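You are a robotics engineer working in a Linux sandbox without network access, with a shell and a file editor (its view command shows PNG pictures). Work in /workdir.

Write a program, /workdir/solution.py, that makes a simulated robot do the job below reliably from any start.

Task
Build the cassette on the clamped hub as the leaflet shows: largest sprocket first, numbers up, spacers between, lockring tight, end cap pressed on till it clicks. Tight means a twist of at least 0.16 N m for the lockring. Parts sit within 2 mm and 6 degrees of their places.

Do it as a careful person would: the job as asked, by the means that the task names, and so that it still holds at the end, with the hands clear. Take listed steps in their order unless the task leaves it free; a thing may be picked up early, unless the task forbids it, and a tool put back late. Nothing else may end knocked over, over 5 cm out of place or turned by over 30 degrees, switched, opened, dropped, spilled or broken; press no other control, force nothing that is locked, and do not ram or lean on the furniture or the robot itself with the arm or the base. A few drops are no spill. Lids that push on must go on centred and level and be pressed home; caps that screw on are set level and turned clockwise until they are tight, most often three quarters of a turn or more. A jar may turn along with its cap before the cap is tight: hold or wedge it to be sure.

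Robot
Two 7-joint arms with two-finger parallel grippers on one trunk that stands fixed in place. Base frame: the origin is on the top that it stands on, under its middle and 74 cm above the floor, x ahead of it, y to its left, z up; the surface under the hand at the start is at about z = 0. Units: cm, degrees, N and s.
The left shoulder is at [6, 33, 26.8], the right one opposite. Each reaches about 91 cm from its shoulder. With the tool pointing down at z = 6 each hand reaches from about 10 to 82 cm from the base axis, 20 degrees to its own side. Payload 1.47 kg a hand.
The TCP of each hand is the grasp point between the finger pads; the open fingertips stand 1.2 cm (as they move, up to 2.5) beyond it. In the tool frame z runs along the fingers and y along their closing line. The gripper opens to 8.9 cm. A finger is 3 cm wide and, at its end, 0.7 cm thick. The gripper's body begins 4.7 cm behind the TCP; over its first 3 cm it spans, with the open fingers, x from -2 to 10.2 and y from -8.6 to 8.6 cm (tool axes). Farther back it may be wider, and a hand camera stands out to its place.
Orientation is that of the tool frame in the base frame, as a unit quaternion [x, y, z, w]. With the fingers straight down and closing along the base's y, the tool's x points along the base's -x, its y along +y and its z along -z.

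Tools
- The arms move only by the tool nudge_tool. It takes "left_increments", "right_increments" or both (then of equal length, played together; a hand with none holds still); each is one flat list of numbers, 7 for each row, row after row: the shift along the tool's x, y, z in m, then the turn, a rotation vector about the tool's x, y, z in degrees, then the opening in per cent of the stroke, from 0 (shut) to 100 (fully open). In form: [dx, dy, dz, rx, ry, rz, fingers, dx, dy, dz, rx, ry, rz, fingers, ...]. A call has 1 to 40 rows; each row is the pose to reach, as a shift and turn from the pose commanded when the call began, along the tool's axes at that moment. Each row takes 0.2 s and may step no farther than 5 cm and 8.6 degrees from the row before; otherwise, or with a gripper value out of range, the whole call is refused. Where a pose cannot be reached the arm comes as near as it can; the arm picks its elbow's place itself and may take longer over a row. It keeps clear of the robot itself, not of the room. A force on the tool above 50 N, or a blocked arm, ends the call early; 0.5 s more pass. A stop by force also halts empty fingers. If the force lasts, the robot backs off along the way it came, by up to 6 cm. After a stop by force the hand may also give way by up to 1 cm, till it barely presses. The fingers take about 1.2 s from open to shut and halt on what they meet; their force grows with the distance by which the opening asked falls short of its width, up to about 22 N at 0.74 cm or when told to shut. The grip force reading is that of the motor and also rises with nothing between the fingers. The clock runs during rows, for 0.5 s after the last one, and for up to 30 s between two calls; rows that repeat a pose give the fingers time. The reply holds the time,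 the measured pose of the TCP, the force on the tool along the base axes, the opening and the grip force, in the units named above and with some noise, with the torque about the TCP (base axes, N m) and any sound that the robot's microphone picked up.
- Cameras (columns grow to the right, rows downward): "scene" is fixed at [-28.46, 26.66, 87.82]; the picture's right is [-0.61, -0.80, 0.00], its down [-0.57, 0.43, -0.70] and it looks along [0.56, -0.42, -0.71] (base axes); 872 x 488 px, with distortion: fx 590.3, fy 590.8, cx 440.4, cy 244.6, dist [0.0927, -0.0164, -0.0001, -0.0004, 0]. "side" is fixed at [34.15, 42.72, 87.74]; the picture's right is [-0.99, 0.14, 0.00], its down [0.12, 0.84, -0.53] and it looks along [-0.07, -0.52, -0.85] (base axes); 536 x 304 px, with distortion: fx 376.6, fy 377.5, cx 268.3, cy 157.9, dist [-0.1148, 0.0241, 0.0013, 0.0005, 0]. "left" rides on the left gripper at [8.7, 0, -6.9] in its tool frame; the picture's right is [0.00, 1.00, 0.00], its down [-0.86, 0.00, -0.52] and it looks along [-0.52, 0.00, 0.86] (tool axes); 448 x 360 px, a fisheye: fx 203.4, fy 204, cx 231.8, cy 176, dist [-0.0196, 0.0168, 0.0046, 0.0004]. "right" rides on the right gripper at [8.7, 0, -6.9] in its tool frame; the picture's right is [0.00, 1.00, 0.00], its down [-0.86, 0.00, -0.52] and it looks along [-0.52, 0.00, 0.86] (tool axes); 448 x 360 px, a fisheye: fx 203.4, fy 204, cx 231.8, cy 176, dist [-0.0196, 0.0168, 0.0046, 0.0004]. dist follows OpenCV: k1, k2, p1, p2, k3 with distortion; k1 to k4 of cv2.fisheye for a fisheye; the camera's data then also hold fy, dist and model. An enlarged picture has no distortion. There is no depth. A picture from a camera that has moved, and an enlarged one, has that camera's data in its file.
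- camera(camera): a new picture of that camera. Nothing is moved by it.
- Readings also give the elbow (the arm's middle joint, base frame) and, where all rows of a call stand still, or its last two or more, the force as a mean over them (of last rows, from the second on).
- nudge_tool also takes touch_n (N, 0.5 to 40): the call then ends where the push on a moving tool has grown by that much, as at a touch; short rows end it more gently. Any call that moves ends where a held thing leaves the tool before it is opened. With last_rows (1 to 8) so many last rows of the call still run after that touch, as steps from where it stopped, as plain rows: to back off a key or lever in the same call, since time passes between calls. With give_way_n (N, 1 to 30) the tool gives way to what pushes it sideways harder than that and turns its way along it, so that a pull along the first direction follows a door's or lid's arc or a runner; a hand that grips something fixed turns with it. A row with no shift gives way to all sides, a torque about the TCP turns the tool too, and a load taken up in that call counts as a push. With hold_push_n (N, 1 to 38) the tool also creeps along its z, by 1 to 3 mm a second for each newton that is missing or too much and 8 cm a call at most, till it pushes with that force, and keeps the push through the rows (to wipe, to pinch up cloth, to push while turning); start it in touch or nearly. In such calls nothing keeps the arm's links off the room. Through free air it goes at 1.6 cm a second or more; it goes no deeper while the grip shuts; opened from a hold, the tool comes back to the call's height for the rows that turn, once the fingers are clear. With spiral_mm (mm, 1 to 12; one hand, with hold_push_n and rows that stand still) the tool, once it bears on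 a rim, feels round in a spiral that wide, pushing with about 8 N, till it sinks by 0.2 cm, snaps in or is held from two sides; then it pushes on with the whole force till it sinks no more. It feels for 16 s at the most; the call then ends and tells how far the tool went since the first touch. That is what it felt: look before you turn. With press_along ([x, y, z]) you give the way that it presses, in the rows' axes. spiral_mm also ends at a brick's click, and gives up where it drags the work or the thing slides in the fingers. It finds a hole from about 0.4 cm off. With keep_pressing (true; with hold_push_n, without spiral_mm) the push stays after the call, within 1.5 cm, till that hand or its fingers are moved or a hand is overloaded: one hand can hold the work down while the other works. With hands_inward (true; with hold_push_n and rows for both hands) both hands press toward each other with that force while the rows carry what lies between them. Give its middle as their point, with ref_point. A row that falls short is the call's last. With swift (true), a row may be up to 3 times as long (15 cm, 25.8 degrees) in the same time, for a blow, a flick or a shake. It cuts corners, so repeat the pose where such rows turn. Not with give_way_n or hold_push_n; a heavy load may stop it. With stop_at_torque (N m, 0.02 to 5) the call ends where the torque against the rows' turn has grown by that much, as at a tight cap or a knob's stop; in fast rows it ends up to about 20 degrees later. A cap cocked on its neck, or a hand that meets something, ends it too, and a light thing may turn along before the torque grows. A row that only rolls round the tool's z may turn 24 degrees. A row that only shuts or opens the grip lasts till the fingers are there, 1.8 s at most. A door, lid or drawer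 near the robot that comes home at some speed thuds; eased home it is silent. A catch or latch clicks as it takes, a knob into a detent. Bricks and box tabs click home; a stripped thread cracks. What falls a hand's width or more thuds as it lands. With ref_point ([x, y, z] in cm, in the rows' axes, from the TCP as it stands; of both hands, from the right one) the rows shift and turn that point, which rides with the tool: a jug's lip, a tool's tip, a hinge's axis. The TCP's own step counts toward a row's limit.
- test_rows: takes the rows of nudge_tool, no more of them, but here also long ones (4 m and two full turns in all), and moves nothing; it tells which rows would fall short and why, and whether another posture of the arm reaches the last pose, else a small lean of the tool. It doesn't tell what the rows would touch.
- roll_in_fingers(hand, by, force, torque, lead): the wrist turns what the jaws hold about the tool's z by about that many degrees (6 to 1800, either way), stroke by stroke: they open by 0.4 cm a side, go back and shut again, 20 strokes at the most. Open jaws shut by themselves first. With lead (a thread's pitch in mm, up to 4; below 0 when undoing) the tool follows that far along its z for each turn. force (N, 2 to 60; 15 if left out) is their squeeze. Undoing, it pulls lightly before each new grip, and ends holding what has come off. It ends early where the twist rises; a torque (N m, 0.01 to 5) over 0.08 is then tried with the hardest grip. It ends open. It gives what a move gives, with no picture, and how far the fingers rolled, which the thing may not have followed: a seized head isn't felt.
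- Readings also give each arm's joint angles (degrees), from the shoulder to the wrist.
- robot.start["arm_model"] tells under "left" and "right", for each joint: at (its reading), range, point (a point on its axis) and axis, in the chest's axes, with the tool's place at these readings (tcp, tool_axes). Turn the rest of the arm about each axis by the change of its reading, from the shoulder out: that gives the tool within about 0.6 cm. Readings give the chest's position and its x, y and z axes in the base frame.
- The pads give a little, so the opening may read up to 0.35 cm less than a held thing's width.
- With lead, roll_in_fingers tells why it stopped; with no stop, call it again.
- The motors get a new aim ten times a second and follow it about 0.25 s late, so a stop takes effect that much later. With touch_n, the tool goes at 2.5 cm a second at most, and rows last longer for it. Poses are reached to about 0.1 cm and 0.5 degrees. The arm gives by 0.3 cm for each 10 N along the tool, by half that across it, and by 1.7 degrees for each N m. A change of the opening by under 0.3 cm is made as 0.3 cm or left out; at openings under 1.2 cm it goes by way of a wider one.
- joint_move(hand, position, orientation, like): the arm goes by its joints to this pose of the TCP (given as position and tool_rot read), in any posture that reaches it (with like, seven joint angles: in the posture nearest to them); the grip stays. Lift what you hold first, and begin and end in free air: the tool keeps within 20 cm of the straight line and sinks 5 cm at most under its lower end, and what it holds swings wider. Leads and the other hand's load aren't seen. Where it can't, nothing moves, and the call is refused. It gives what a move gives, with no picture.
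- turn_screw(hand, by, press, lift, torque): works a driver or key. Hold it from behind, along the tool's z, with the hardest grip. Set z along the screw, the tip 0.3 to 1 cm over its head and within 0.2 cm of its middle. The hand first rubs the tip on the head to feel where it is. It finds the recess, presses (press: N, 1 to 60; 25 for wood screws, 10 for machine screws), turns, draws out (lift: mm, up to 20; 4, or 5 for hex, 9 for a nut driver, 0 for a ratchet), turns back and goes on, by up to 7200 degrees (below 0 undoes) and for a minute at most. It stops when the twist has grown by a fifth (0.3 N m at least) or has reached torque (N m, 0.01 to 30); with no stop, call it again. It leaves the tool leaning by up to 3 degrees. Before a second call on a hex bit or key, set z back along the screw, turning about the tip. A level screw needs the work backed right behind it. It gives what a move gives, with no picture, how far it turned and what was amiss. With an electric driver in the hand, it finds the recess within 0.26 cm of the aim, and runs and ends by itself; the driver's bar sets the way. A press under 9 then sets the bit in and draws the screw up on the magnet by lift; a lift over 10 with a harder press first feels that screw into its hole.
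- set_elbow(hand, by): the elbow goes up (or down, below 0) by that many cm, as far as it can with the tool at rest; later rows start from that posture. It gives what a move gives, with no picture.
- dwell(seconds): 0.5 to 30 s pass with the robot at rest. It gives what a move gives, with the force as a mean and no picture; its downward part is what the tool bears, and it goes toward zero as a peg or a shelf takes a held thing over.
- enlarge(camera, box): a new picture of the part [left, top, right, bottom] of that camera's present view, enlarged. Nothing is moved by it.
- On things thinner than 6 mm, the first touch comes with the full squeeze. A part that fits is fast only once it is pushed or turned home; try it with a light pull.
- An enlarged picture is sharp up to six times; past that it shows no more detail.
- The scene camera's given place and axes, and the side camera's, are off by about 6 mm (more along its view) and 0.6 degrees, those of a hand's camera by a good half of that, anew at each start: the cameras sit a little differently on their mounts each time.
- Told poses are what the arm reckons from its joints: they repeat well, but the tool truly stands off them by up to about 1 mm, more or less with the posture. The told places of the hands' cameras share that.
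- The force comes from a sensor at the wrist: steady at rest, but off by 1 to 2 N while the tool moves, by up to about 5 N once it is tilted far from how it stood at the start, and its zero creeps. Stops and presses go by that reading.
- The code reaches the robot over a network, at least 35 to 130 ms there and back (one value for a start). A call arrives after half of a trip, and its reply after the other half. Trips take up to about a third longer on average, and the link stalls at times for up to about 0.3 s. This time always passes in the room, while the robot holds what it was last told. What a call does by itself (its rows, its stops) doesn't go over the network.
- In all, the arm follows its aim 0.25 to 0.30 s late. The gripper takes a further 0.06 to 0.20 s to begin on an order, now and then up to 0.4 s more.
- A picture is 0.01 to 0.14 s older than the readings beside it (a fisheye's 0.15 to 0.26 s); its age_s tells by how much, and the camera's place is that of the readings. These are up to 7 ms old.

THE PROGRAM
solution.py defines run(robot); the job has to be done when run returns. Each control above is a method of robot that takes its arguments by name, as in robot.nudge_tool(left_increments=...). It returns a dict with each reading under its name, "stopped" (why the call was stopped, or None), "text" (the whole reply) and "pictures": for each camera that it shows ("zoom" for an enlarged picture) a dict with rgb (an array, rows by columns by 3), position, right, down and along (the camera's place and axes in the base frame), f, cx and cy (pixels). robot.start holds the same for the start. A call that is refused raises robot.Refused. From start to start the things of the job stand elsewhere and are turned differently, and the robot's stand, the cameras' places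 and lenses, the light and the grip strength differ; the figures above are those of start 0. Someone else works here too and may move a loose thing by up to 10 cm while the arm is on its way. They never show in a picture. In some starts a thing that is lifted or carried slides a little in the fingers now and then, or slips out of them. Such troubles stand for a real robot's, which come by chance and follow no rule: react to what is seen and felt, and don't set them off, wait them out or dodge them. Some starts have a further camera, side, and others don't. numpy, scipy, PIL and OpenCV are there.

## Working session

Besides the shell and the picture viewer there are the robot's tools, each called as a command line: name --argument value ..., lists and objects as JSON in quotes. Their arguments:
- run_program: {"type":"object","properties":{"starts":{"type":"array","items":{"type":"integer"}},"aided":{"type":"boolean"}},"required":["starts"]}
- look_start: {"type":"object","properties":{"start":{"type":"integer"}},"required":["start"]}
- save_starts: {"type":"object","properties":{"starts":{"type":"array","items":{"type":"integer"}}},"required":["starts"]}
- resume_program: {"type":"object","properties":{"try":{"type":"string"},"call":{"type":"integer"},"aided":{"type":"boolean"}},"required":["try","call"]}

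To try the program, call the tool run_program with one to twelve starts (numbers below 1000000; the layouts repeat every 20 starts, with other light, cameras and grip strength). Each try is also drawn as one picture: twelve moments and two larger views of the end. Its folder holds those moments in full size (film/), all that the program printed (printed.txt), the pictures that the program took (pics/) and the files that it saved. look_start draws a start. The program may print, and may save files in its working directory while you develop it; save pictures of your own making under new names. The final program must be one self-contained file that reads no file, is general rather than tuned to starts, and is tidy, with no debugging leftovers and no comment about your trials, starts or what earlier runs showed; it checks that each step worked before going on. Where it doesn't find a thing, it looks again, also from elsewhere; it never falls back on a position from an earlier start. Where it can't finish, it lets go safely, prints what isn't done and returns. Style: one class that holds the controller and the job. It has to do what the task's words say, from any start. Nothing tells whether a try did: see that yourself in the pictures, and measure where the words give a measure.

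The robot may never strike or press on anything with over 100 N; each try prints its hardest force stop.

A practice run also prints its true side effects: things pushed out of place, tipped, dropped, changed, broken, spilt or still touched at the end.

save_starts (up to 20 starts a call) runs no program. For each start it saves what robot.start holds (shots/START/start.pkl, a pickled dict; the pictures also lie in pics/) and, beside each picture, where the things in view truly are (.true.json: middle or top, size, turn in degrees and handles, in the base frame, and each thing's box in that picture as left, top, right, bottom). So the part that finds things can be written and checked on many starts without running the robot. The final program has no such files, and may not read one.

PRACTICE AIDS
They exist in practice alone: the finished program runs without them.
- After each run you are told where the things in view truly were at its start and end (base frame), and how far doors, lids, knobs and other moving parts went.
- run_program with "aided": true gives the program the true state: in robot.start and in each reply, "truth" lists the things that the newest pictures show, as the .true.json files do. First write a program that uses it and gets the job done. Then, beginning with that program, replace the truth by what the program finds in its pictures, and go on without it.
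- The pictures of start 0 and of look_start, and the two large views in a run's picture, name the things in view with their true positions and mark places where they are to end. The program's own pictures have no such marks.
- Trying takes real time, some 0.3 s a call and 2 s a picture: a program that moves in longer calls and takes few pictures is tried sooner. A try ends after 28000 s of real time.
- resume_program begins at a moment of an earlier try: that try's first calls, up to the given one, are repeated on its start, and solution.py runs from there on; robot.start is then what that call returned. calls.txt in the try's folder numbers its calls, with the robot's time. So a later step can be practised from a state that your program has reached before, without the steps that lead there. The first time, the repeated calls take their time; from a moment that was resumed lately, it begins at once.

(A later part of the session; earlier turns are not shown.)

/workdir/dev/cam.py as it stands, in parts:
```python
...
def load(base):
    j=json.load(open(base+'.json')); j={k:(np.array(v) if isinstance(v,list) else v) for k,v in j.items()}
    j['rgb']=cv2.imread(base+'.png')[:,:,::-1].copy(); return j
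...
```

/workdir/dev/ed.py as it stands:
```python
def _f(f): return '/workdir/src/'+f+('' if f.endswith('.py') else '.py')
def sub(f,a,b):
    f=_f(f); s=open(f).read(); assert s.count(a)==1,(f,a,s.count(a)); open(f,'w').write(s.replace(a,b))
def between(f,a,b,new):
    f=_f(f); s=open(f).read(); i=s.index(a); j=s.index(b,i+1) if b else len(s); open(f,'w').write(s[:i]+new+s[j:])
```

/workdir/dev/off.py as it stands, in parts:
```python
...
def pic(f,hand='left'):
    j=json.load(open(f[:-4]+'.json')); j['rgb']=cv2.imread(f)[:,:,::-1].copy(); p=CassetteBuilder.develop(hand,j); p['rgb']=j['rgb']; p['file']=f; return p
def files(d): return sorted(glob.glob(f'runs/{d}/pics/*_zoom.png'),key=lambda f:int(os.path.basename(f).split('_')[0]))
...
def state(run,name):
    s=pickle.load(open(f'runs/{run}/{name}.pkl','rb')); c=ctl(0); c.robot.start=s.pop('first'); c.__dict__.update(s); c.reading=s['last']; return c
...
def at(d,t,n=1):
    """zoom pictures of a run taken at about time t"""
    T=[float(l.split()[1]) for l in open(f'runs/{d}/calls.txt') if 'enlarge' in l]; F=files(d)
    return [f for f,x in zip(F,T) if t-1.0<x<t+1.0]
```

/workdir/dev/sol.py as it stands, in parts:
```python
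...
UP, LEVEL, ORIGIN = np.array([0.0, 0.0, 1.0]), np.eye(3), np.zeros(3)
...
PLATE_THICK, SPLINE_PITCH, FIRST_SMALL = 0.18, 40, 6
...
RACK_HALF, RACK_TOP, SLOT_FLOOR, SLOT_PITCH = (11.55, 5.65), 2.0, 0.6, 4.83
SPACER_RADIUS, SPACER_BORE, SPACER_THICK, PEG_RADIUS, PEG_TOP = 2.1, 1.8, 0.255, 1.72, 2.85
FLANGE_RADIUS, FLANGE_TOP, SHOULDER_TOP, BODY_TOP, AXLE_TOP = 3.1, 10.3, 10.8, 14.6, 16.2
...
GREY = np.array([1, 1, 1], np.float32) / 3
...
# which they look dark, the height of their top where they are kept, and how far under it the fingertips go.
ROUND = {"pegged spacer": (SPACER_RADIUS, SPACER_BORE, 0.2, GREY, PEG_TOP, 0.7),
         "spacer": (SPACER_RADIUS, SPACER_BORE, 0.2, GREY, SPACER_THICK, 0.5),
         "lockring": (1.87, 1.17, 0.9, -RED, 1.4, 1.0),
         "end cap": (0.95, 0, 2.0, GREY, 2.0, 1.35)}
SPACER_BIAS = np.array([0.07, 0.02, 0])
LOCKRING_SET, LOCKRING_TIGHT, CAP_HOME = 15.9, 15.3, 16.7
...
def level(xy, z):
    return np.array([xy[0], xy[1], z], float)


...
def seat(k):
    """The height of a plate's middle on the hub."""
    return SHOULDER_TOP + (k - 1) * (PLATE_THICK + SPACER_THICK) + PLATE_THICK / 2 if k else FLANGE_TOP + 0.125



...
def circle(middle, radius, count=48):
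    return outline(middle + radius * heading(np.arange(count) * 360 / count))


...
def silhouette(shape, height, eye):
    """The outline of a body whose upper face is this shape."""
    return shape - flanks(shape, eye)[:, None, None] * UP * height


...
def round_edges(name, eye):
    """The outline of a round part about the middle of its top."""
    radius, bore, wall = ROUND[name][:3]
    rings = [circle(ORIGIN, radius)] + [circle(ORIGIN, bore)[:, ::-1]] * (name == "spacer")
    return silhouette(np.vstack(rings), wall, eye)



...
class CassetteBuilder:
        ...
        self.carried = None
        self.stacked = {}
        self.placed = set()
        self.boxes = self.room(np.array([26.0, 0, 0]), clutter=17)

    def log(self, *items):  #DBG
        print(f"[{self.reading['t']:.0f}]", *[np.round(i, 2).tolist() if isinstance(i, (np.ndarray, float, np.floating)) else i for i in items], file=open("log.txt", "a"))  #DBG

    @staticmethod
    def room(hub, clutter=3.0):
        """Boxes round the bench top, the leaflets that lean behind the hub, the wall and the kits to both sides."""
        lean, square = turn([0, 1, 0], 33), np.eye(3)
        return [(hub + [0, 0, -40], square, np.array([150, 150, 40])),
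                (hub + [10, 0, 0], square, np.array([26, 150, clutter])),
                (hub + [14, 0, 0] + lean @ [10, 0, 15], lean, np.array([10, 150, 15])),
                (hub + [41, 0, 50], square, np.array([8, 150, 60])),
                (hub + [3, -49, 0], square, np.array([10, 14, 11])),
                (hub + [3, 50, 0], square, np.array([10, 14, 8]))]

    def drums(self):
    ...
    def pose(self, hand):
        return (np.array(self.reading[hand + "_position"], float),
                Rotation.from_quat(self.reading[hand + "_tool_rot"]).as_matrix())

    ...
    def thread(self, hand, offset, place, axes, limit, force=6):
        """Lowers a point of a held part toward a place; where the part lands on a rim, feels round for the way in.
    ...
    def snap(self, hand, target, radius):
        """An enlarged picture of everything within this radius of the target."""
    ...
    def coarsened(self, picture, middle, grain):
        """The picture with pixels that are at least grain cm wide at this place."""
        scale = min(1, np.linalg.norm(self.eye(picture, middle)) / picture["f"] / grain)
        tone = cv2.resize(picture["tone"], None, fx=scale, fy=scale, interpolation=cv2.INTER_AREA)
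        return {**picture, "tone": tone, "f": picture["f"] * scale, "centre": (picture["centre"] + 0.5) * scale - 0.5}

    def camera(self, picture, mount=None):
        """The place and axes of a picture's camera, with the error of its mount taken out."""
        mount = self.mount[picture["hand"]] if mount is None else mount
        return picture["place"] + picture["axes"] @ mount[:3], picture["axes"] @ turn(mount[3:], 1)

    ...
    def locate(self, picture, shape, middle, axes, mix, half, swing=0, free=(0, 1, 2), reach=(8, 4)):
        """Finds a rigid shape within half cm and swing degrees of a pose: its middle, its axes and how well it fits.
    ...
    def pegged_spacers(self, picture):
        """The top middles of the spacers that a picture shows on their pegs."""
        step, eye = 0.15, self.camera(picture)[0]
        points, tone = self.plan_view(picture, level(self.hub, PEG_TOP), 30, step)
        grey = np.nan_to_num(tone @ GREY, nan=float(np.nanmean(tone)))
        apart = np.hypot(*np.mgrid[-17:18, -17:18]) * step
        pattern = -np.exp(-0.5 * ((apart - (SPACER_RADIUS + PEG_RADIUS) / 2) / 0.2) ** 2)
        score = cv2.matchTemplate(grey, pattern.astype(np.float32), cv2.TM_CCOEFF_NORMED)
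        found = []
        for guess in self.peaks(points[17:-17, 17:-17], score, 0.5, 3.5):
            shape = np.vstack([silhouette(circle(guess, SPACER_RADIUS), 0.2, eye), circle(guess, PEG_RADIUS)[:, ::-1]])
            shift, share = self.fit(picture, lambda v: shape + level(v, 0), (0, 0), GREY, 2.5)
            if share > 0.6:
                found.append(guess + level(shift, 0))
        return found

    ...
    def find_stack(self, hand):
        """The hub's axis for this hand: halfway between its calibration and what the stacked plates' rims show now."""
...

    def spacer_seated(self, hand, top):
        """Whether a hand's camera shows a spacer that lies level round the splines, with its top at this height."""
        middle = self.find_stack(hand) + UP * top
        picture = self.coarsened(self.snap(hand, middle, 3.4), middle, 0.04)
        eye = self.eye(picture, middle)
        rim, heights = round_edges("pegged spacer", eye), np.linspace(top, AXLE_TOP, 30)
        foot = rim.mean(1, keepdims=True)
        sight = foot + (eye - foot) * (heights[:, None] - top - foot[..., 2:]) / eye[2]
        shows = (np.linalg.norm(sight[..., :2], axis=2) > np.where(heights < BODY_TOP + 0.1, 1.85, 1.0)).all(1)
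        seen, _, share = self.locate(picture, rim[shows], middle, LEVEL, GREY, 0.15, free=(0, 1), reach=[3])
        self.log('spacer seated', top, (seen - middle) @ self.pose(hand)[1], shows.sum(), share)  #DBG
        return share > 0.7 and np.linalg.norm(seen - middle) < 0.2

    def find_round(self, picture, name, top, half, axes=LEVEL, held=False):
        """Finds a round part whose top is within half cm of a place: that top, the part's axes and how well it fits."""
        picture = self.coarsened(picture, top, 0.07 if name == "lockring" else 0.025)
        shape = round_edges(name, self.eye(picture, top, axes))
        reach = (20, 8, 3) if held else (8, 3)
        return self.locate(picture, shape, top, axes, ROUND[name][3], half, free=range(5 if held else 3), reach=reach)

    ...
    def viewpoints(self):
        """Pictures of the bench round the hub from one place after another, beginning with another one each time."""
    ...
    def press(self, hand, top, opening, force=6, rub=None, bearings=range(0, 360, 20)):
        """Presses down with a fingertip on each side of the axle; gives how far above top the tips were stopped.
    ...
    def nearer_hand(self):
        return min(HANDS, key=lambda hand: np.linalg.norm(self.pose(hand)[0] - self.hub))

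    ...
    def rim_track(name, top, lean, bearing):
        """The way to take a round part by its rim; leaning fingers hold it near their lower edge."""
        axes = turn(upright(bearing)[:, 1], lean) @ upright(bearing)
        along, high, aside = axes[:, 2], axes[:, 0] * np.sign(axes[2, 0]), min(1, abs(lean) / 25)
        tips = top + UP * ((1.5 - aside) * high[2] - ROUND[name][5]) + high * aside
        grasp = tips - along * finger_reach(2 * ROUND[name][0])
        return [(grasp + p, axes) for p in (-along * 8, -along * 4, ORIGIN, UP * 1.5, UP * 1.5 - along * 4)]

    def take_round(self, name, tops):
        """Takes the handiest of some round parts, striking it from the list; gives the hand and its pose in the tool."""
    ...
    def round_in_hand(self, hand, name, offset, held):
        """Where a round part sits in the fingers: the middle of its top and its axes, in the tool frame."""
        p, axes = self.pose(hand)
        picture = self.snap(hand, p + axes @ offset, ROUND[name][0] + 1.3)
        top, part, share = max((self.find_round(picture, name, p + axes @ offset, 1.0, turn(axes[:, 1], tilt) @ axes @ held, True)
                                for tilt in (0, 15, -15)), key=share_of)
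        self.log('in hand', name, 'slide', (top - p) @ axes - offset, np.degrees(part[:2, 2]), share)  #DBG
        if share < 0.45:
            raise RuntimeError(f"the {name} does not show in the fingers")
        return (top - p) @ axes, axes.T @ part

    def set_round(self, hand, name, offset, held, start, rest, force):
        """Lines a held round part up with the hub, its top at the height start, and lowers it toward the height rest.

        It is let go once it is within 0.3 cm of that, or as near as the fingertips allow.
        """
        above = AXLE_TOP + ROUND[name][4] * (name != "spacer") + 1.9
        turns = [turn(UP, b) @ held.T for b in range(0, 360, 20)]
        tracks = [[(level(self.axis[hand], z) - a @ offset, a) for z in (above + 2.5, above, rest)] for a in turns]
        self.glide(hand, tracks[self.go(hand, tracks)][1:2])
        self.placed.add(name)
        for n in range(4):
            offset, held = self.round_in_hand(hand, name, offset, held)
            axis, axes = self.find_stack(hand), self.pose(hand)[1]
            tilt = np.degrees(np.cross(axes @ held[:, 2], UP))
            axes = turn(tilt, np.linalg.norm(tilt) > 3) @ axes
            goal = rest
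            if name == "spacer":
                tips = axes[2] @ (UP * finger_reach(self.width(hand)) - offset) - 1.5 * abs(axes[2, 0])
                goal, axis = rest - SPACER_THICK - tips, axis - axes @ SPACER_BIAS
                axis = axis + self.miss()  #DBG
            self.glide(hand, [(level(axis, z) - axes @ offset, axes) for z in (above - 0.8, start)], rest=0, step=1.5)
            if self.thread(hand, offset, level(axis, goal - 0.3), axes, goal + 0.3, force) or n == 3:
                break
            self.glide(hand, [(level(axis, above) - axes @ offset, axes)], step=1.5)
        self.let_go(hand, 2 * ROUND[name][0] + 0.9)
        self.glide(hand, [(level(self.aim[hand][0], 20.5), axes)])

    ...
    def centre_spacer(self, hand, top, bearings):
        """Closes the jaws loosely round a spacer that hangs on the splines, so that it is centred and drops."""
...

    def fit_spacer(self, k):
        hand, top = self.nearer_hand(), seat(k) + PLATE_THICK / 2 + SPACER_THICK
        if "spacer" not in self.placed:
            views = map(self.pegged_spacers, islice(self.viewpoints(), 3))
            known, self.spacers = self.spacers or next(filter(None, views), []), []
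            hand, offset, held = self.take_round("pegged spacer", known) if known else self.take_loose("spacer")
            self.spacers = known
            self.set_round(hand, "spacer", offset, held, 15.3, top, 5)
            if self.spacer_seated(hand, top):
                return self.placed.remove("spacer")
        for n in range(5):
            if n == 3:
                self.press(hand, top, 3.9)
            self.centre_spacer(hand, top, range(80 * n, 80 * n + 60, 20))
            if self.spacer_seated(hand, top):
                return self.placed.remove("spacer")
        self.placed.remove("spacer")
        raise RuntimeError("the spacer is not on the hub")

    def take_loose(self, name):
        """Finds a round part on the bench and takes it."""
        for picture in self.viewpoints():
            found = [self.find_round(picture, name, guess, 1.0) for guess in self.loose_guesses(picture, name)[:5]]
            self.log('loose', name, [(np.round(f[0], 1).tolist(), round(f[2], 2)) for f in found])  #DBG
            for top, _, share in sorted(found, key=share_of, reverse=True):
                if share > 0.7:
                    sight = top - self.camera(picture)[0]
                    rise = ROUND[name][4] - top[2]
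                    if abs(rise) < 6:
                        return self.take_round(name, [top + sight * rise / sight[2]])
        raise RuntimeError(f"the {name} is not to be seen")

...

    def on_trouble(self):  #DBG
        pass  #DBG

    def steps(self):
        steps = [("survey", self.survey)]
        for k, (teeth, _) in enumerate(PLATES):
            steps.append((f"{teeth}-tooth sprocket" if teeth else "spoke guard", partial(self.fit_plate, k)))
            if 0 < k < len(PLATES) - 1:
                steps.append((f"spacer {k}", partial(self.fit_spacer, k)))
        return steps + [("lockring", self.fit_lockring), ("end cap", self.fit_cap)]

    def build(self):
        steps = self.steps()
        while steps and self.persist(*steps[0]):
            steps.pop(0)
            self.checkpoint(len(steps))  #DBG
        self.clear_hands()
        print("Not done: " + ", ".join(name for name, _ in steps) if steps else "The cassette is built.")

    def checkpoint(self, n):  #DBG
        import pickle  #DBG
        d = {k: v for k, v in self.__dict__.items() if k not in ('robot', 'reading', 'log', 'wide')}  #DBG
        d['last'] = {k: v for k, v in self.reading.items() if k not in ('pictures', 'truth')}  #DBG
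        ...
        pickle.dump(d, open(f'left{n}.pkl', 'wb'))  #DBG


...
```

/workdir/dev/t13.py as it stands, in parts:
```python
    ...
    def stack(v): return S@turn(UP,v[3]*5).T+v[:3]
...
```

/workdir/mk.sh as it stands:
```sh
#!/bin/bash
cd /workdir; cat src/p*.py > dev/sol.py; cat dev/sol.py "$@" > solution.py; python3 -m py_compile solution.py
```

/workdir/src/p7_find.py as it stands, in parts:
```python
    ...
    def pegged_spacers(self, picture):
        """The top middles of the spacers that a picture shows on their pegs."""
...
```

```bash
cd /workdir/dev; python3 - <<'P'
from ed import *
sub('p0b_parts','SPACER_RADIUS, SPACER_BORE, SPACER_THICK, PEG_RADIUS, PEG_TOP = 2.1, 1.8','SPACER_RADIUS, SPACER_BORE, SPACER_THICK, PEG_RADIUS, PEG_TOP = 2.07, 1.8')
sub('p0b_parts','(SPACER_RADIUS, SPACER_BORE, 0.2, GREY, PEG_TOP, 0.7)','(SPACER_RADIUS, SPACER_BORE, SPACER_THICK, GREY, PEG_TOP, 0.75)')
sub('p0b_parts','(SPACER_RADIUS, SPACER_BORE, 0.2, GREY, SPACER_THICK, 0.5)','(SPACER_RADIUS, SPACER_BORE, SPACER_THICK, GREY, SPACER_THICK, 0.5)')
sub('p0b_parts','np.array([0.07, 0.02, 0])','np.array([0.02, 0.03, 0])')
sub('p7_find','silhouette(circle(guess, SPACER_RADIUS), 0.2, eye)','silhouette(circle(guess, SPACER_RADIUS + 0.03), 0.2, eye)')
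sub('p7_find','apart - (SPACER_RADIUS + PEG_RADIUS) / 2','apart - (SPACER_RADIUS + PEG_RADIUS) / 2')
between('p7_find','    def spacer_seated(','    def find_round(','''    def spacer_shows(self, hand, middle):
        """Whether a hand's camera shows a level spacer round the splines, with the middle of its top at this place."""
        picture = self.coarsened(self.snap(hand, middle, 3.4), middle, 0.04)
        eye = self.eye(picture, middle)
        rim, heights = round_edges("pegged spacer", eye), np.linspace(middle[2], AXLE_TOP, 30)
        foot = rim.mean(1, keepdims=True)
        sight = foot + (eye - foot) * (heights[:, None] - middle[2] - foot[..., 2:]) / eye[2]
        shows = (np.linalg.norm(sight[..., :2], axis=2) > np.where(heights < BODY_TOP + 0.1, 1.85, 1.0)).all(1)
        if not self.opening[hand]:
            shows &= foot[:, 0] @ self.pose(hand)[1][:, 0] > 1.4
        if shows.sum() < 5:
            return False
        seen, _, share = self.locate(picture, rim[shows], middle, LEVEL, GREY, 0.15, free=(0, 1), reach=[3])
        self.log('spacer shows', 'held' if not self.opening[hand] else 'free', middle[2], (seen - middle) @ self.pose(hand)[1], shows.sum(), share)  #DBG
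        return share > 0.77 and np.linalg.norm(seen - middle) < 0.2

''')
sub('pa_ring','''    @staticmethod
    def rim_track(name, top, lean, bearing):
        """The way to take a round part by its rim; leaning fingers hold it near their lower edge."""
''','''    def rim_track(self, name, top, lean, bearing):
        """The way to take a round part by its rim; leaning fingers hold it near their lower edge.

        The last spacers are held less deep, so that they reach the splines before the fingertips reach the stack.
        """
        depth = ROUND[name][5] - 0.25 * (name == "pegged spacer" and len(self.stacked) > 7)
''')
sub('pa_ring','high[2] - ROUND[name][5])','high[2] - depth)')
sub('pa_ring','for tilt in (0, 15, -15))','for tilt in (0, 15, -15, 30, -30))')
sub('pa_ring','''            if self.thread(hand, offset, level(axis, goal - 0.3), axes, goal + 0.3, force) or n == 3:
                break
''','''            is_on = self.thread(hand, offset, level(axis, goal - 0.3), axes, goal + 0.3, force)
            if is_on and name == "spacer" and goal > BODY_TOP - 1.2:
                p, tool = self.pose(hand)
                is_on = self.spacer_shows(hand, p + tool @ offset)
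            if is_on or n == 3:
                break
''')
between('pa_ring','    def fit_spacer(','    def take_loose(','''    def fit_spacer(self, k):
        hand, top = self.nearer_hand(), seat(k) + PLATE_THICK / 2 + SPACER_THICK
        if "spacer" not in self.placed:
            views = map(self.pegged_spacers, islice(self.viewpoints(), 3))
            known, self.spacers = self.spacers or next(filter(None, views), []), []
            hand, offset, held = self.take_round("pegged spacer", known) if known else self.take_loose("spacer")
            self.spacers = known
            self.set_round(hand, "spacer", offset, held, 15.3, top, 5)
            if self.spacer_shows(hand, self.find_stack(hand) + UP * top):
                return self.placed.remove("spacer")
        for n in range(3):
            if n == 2:
                self.press(hand, top, 3.9)
            self.centre_spacer(hand, top, range(80 * n, 80 * n + 60, 20))
            if self.spacer_shows(hand, self.find_stack(hand) + UP * top):
                return self.placed.remove("spacer")
        raise RuntimeError("the spacer does not go home")

''')
sub('pb_job','''    def on_trouble(self):  #DBG
        pass  #DBG
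''','''    def on_trouble(self):  #DBG
        self.truth_log('trouble')  #DBG

    def truth_log(self, tag):  #DBG
        if 'truth' not in self.robot.start: return  #DBG
        T = {}  #DBG
        for cam in ('scene', self.nearer_hand()) if tag == 'trouble' else (self.nearer_hand(),):  #DBG
            T.update({t['name']: t for t in self.robot.camera(camera=cam).get('truth', [])})  #DBG
        near = lambda t: np.linalg.norm(np.array(t['centre'][:2]) - self.hub[:2])  #DBG
        if self.hub is not None: self.log('TRUTH', tag, ' '.join(f"{t['name'][:9]}:{t['centre'][2]}" + (f"(d{near(t):.1f},t{t['tilt']})" if t['tilt'] > 1 or near(t) > .17 else '') for t in sorted(T.values(), key=lambda t: t['centre'][2]) if near(t) < 5))  #DBG
        if tag == 'trouble': self.log('ALL', ' '.join(f"{t['name'][:12]}{t['centre']}t{t['tilt']}" for t in T.values()).replace(', ', ','))  #DBG
''')
sub('pb_job','''            self.checkpoint(len(steps))  #DBG
''','''            self.checkpoint(len(steps))  #DBG
            if len(steps) % 2 and 2 < len(steps) < 19: self.truth_log('step')  #DBG
''')
P
cd ..; ./mk.sh; grep -n "spacer_seated" src/*; python3 - <<'P'
import json,glob
j=json.load(open(glob.glob('/workdir/shots/0/pics/*scene*.true.json')[0]))
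print(str(j)[:900])
P
```

```text
{'time_s': 0.0, 'things': [{'name': 'spoke guard', 'centre': [35.2, -34.0, 7.7], 'size': [14.2, 14.2, 0.2], 'yaw': -90.0, 'tilt': 88, 'foot_top_z': [0.6, 14.8], 'box': [453, 177, 509, 239]}, {'name': 'shiny thirty-two-tooth sprocket', 'centre': [37.6, 15.8, 7.3], 'size': [13.4, 13.4, 0.2], 'yaw': -90.0, 'tilt': 88, 'foot_top_z': [0.6, 14.0], 'box': [198, 295, 279, 362]}, {'name': 'sprocket spacer', 'centre': [12.4, 4.3, 2.7], 'size': [4.2, 4.2, 0.3], 'yaw': -90.0, 'tilt': 0, 'foot_top_z': [2.6, 2.9], 'box': [375, 402, 402, 428]}, {'name': 'shiny twenty-eight-tooth sprocket', 'centre': [30.3, -34.0, 6.5], 'size': [11.7, 11.7, 0.2], 'yaw': -90.0, 'tilt': 88, 'foot_top_z': [0.6, 12.3], 'box': [475, 201, 520, 252]}, {'name': 'sprocket spacer', 'centre': [11.9, -20.6, 2.7], 'size': [4.2, 4.2, 0.3], 'yaw': -93.0, 'tilt': 0, 'foot_top_z': [2.6, 2.9], 'box': [497, 324, 519, 345]}, {'name': 'shin
```

```bash
cd /workdir/dev; python3 - <<'P'
from ed import *
sub('pb_job',"""T.update({t['name']: t for t in self.robot.camera(camera=cam).get('truth', [])})  #DBG""","""T.update({(t['name'], *t['centre']): {**t, 'name': t['name'].replace('shiny ', '').replace('-tooth sprocket', '').replace('sprocket ', '')} for t in self.robot.camera(camera=cam).get('truth', [])})  #DBG""")
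sub('pb_job',"{t['name'][:9]}:","{t['name'][:12]}:")
sub('p7_find','silhouette(circle(guess, SPACER_RADIUS + 0.03), 0.2, eye)','silhouette(circle(guess, SPACER_RADIUS), SPACER_THICK, eye)')
P
cat > t44.py <<'P'
from off import *
import re,ast
Z=[];
for d in ['042_start200','042_start204','042_start213','042_start217','042_start219','042_start215']:
    c=state(d,'left20'); c.log=lambda *a:None; out=[]
    for l in open(f'runs/{d}/log.txt'):
        m=re.match(r'\[(\d+)\] take pegged spacer (\w+) (\S+) \d+ (\[.*?\]) (\[.*?\]) ([\d.]+)',l)
        if m and float(m[6])>.55:
            f=at(d,int(m[1]))
            if not f: continue
            p=pic(f[-1],m[2]); top=np.array(ast.literal_eval(m[4])); g=top-ast.literal_eval(m[5])
            t,_,s=c.find_round(p,'pegged spacer',g,1.3); out.append(f'{top[2]}/{m[6]}>{t[2]:.2f}/{s:.2f}')
    n=[len(c.pegged_spacers(pic(f,'left'))) for f in files(d)[:11]]
    print(d,' '.join(out),n)
P
python3 t44.py; cd ..; git -C /workdir status 2>/dev/null | head -1; sed -i 's/circle(guess, SPACER_RADIUS), SPACER_THICK, eye)/circle(guess, 2.1), 0.2, eye)/' src/p7_find.py; (cd dev; python3 t44.py | sed 's/ .*\[/ [/'); sed -i 's/circle(guess, 2.1), 0.2, eye)/circle(guess, SPACER_RADIUS), SPACER_THICK, eye)/' src/p7_find.py
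```

```text
042_start200 2.65/0.88>2.79/0.90 2.66/0.94>2.78/0.96 2.67/0.94>2.78/0.88 2.69/0.92>2.81/0.90 2.83/0.85>2.96/0.90 2.68/0.94>2.81/0.96 2.77/0.9>2.88/0.96 2.72/0.94>2.77/0.96 [6, 8, 0, 8, 0, 7, 0, 7, 0, 5, 0]
042_start204 2.78/0.81>2.90/0.83 2.78/0.9>2.91/0.94 2.82/0.88>2.94/0.92 2.79/0.94>2.90/0.94 2.73/0.9>2.86/0.94 2.74/0.96>2.85/0.92 2.79/0.9>2.91/0.85 2.79/0.83>2.87/0.88 [8, 7, 0, 8, 0, 7, 0, 8, 0, 8, 0]
042_start213 2.73/0.85>2.86/0.92 2.74/0.9>2.87/0.92 2.79/0.9>2.92/0.94 2.76/0.88>2.89/0.90 2.73/0.79>2.86/0.81 2.78/0.85>2.90/0.92 [8, 8, 0, 7, 0, 7, 0, 8, 0, 8, 0]
042_start217 2.78/0.85>2.90/0.85 2.79/0.81>2.91/0.81 2.75/0.9>2.88/0.94 2.76/0.96>2.87/0.96 2.74/0.94>2.86/0.94 2.72/0.85>2.86/0.85 2.75/0.94>2.89/0.94 2.78/0.9>2.91/0.92 [7, 8, 0, 8, 0, 8, 0, 8, 0, 6, 0]
042_start219 2.71/0.9>2.82/0.90 2.72/0.9>2.85/0.90 2.79/0.88>2.91/0.85 2.71/0.85>2.83/0.90 2.78/0.94>2.91/0.94 2.69/0.94>2.83/0.94 [8, 7, 0, 7, 0, 8, 0, 8, 0, 7, 0]
042_start215 2.71/0.88>2.83/0.90 2.76/0.88>2.88/0.90 2.68/0.85>2.81/0.88 2.74/0.94>2.87/0.98 2.64/0.9>2.77/0.92 2.73/0.94>2.86/0.94 2.73/0.94>2.87/0.96 2.77/0.85>2.89/0.85 [7, 8, 0, 7, 0, 5, 0, 8, 0, 6, 0]
042_start200 [6, 8, 0, 8, 0, 7, 0, 7, 0, 5, 0]
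042_start204 [8, 7, 0, 8, 0, 7, 0, 8, 0, 8, 0]
042_start213 [8, 8, 0, 7, 0, 7, 0, 8, 0, 8, 0]
042_start217 [8, 8, 0, 8, 0, 8, 0, 8, 0, 6, 0]
042_start219 [8, 7, 0, 7, 0, 8, 0, 8, 0, 7, 0]
042_start215 [7, 8, 0, 7, 0, 5, 0, 8, 0, 6, 0]
```

```bash
cd /workdir; ./mk.sh; python3 -m pyflakes solution.py 2>/dev/null | head; cp -r src src_043
```

```text
(no output)
```

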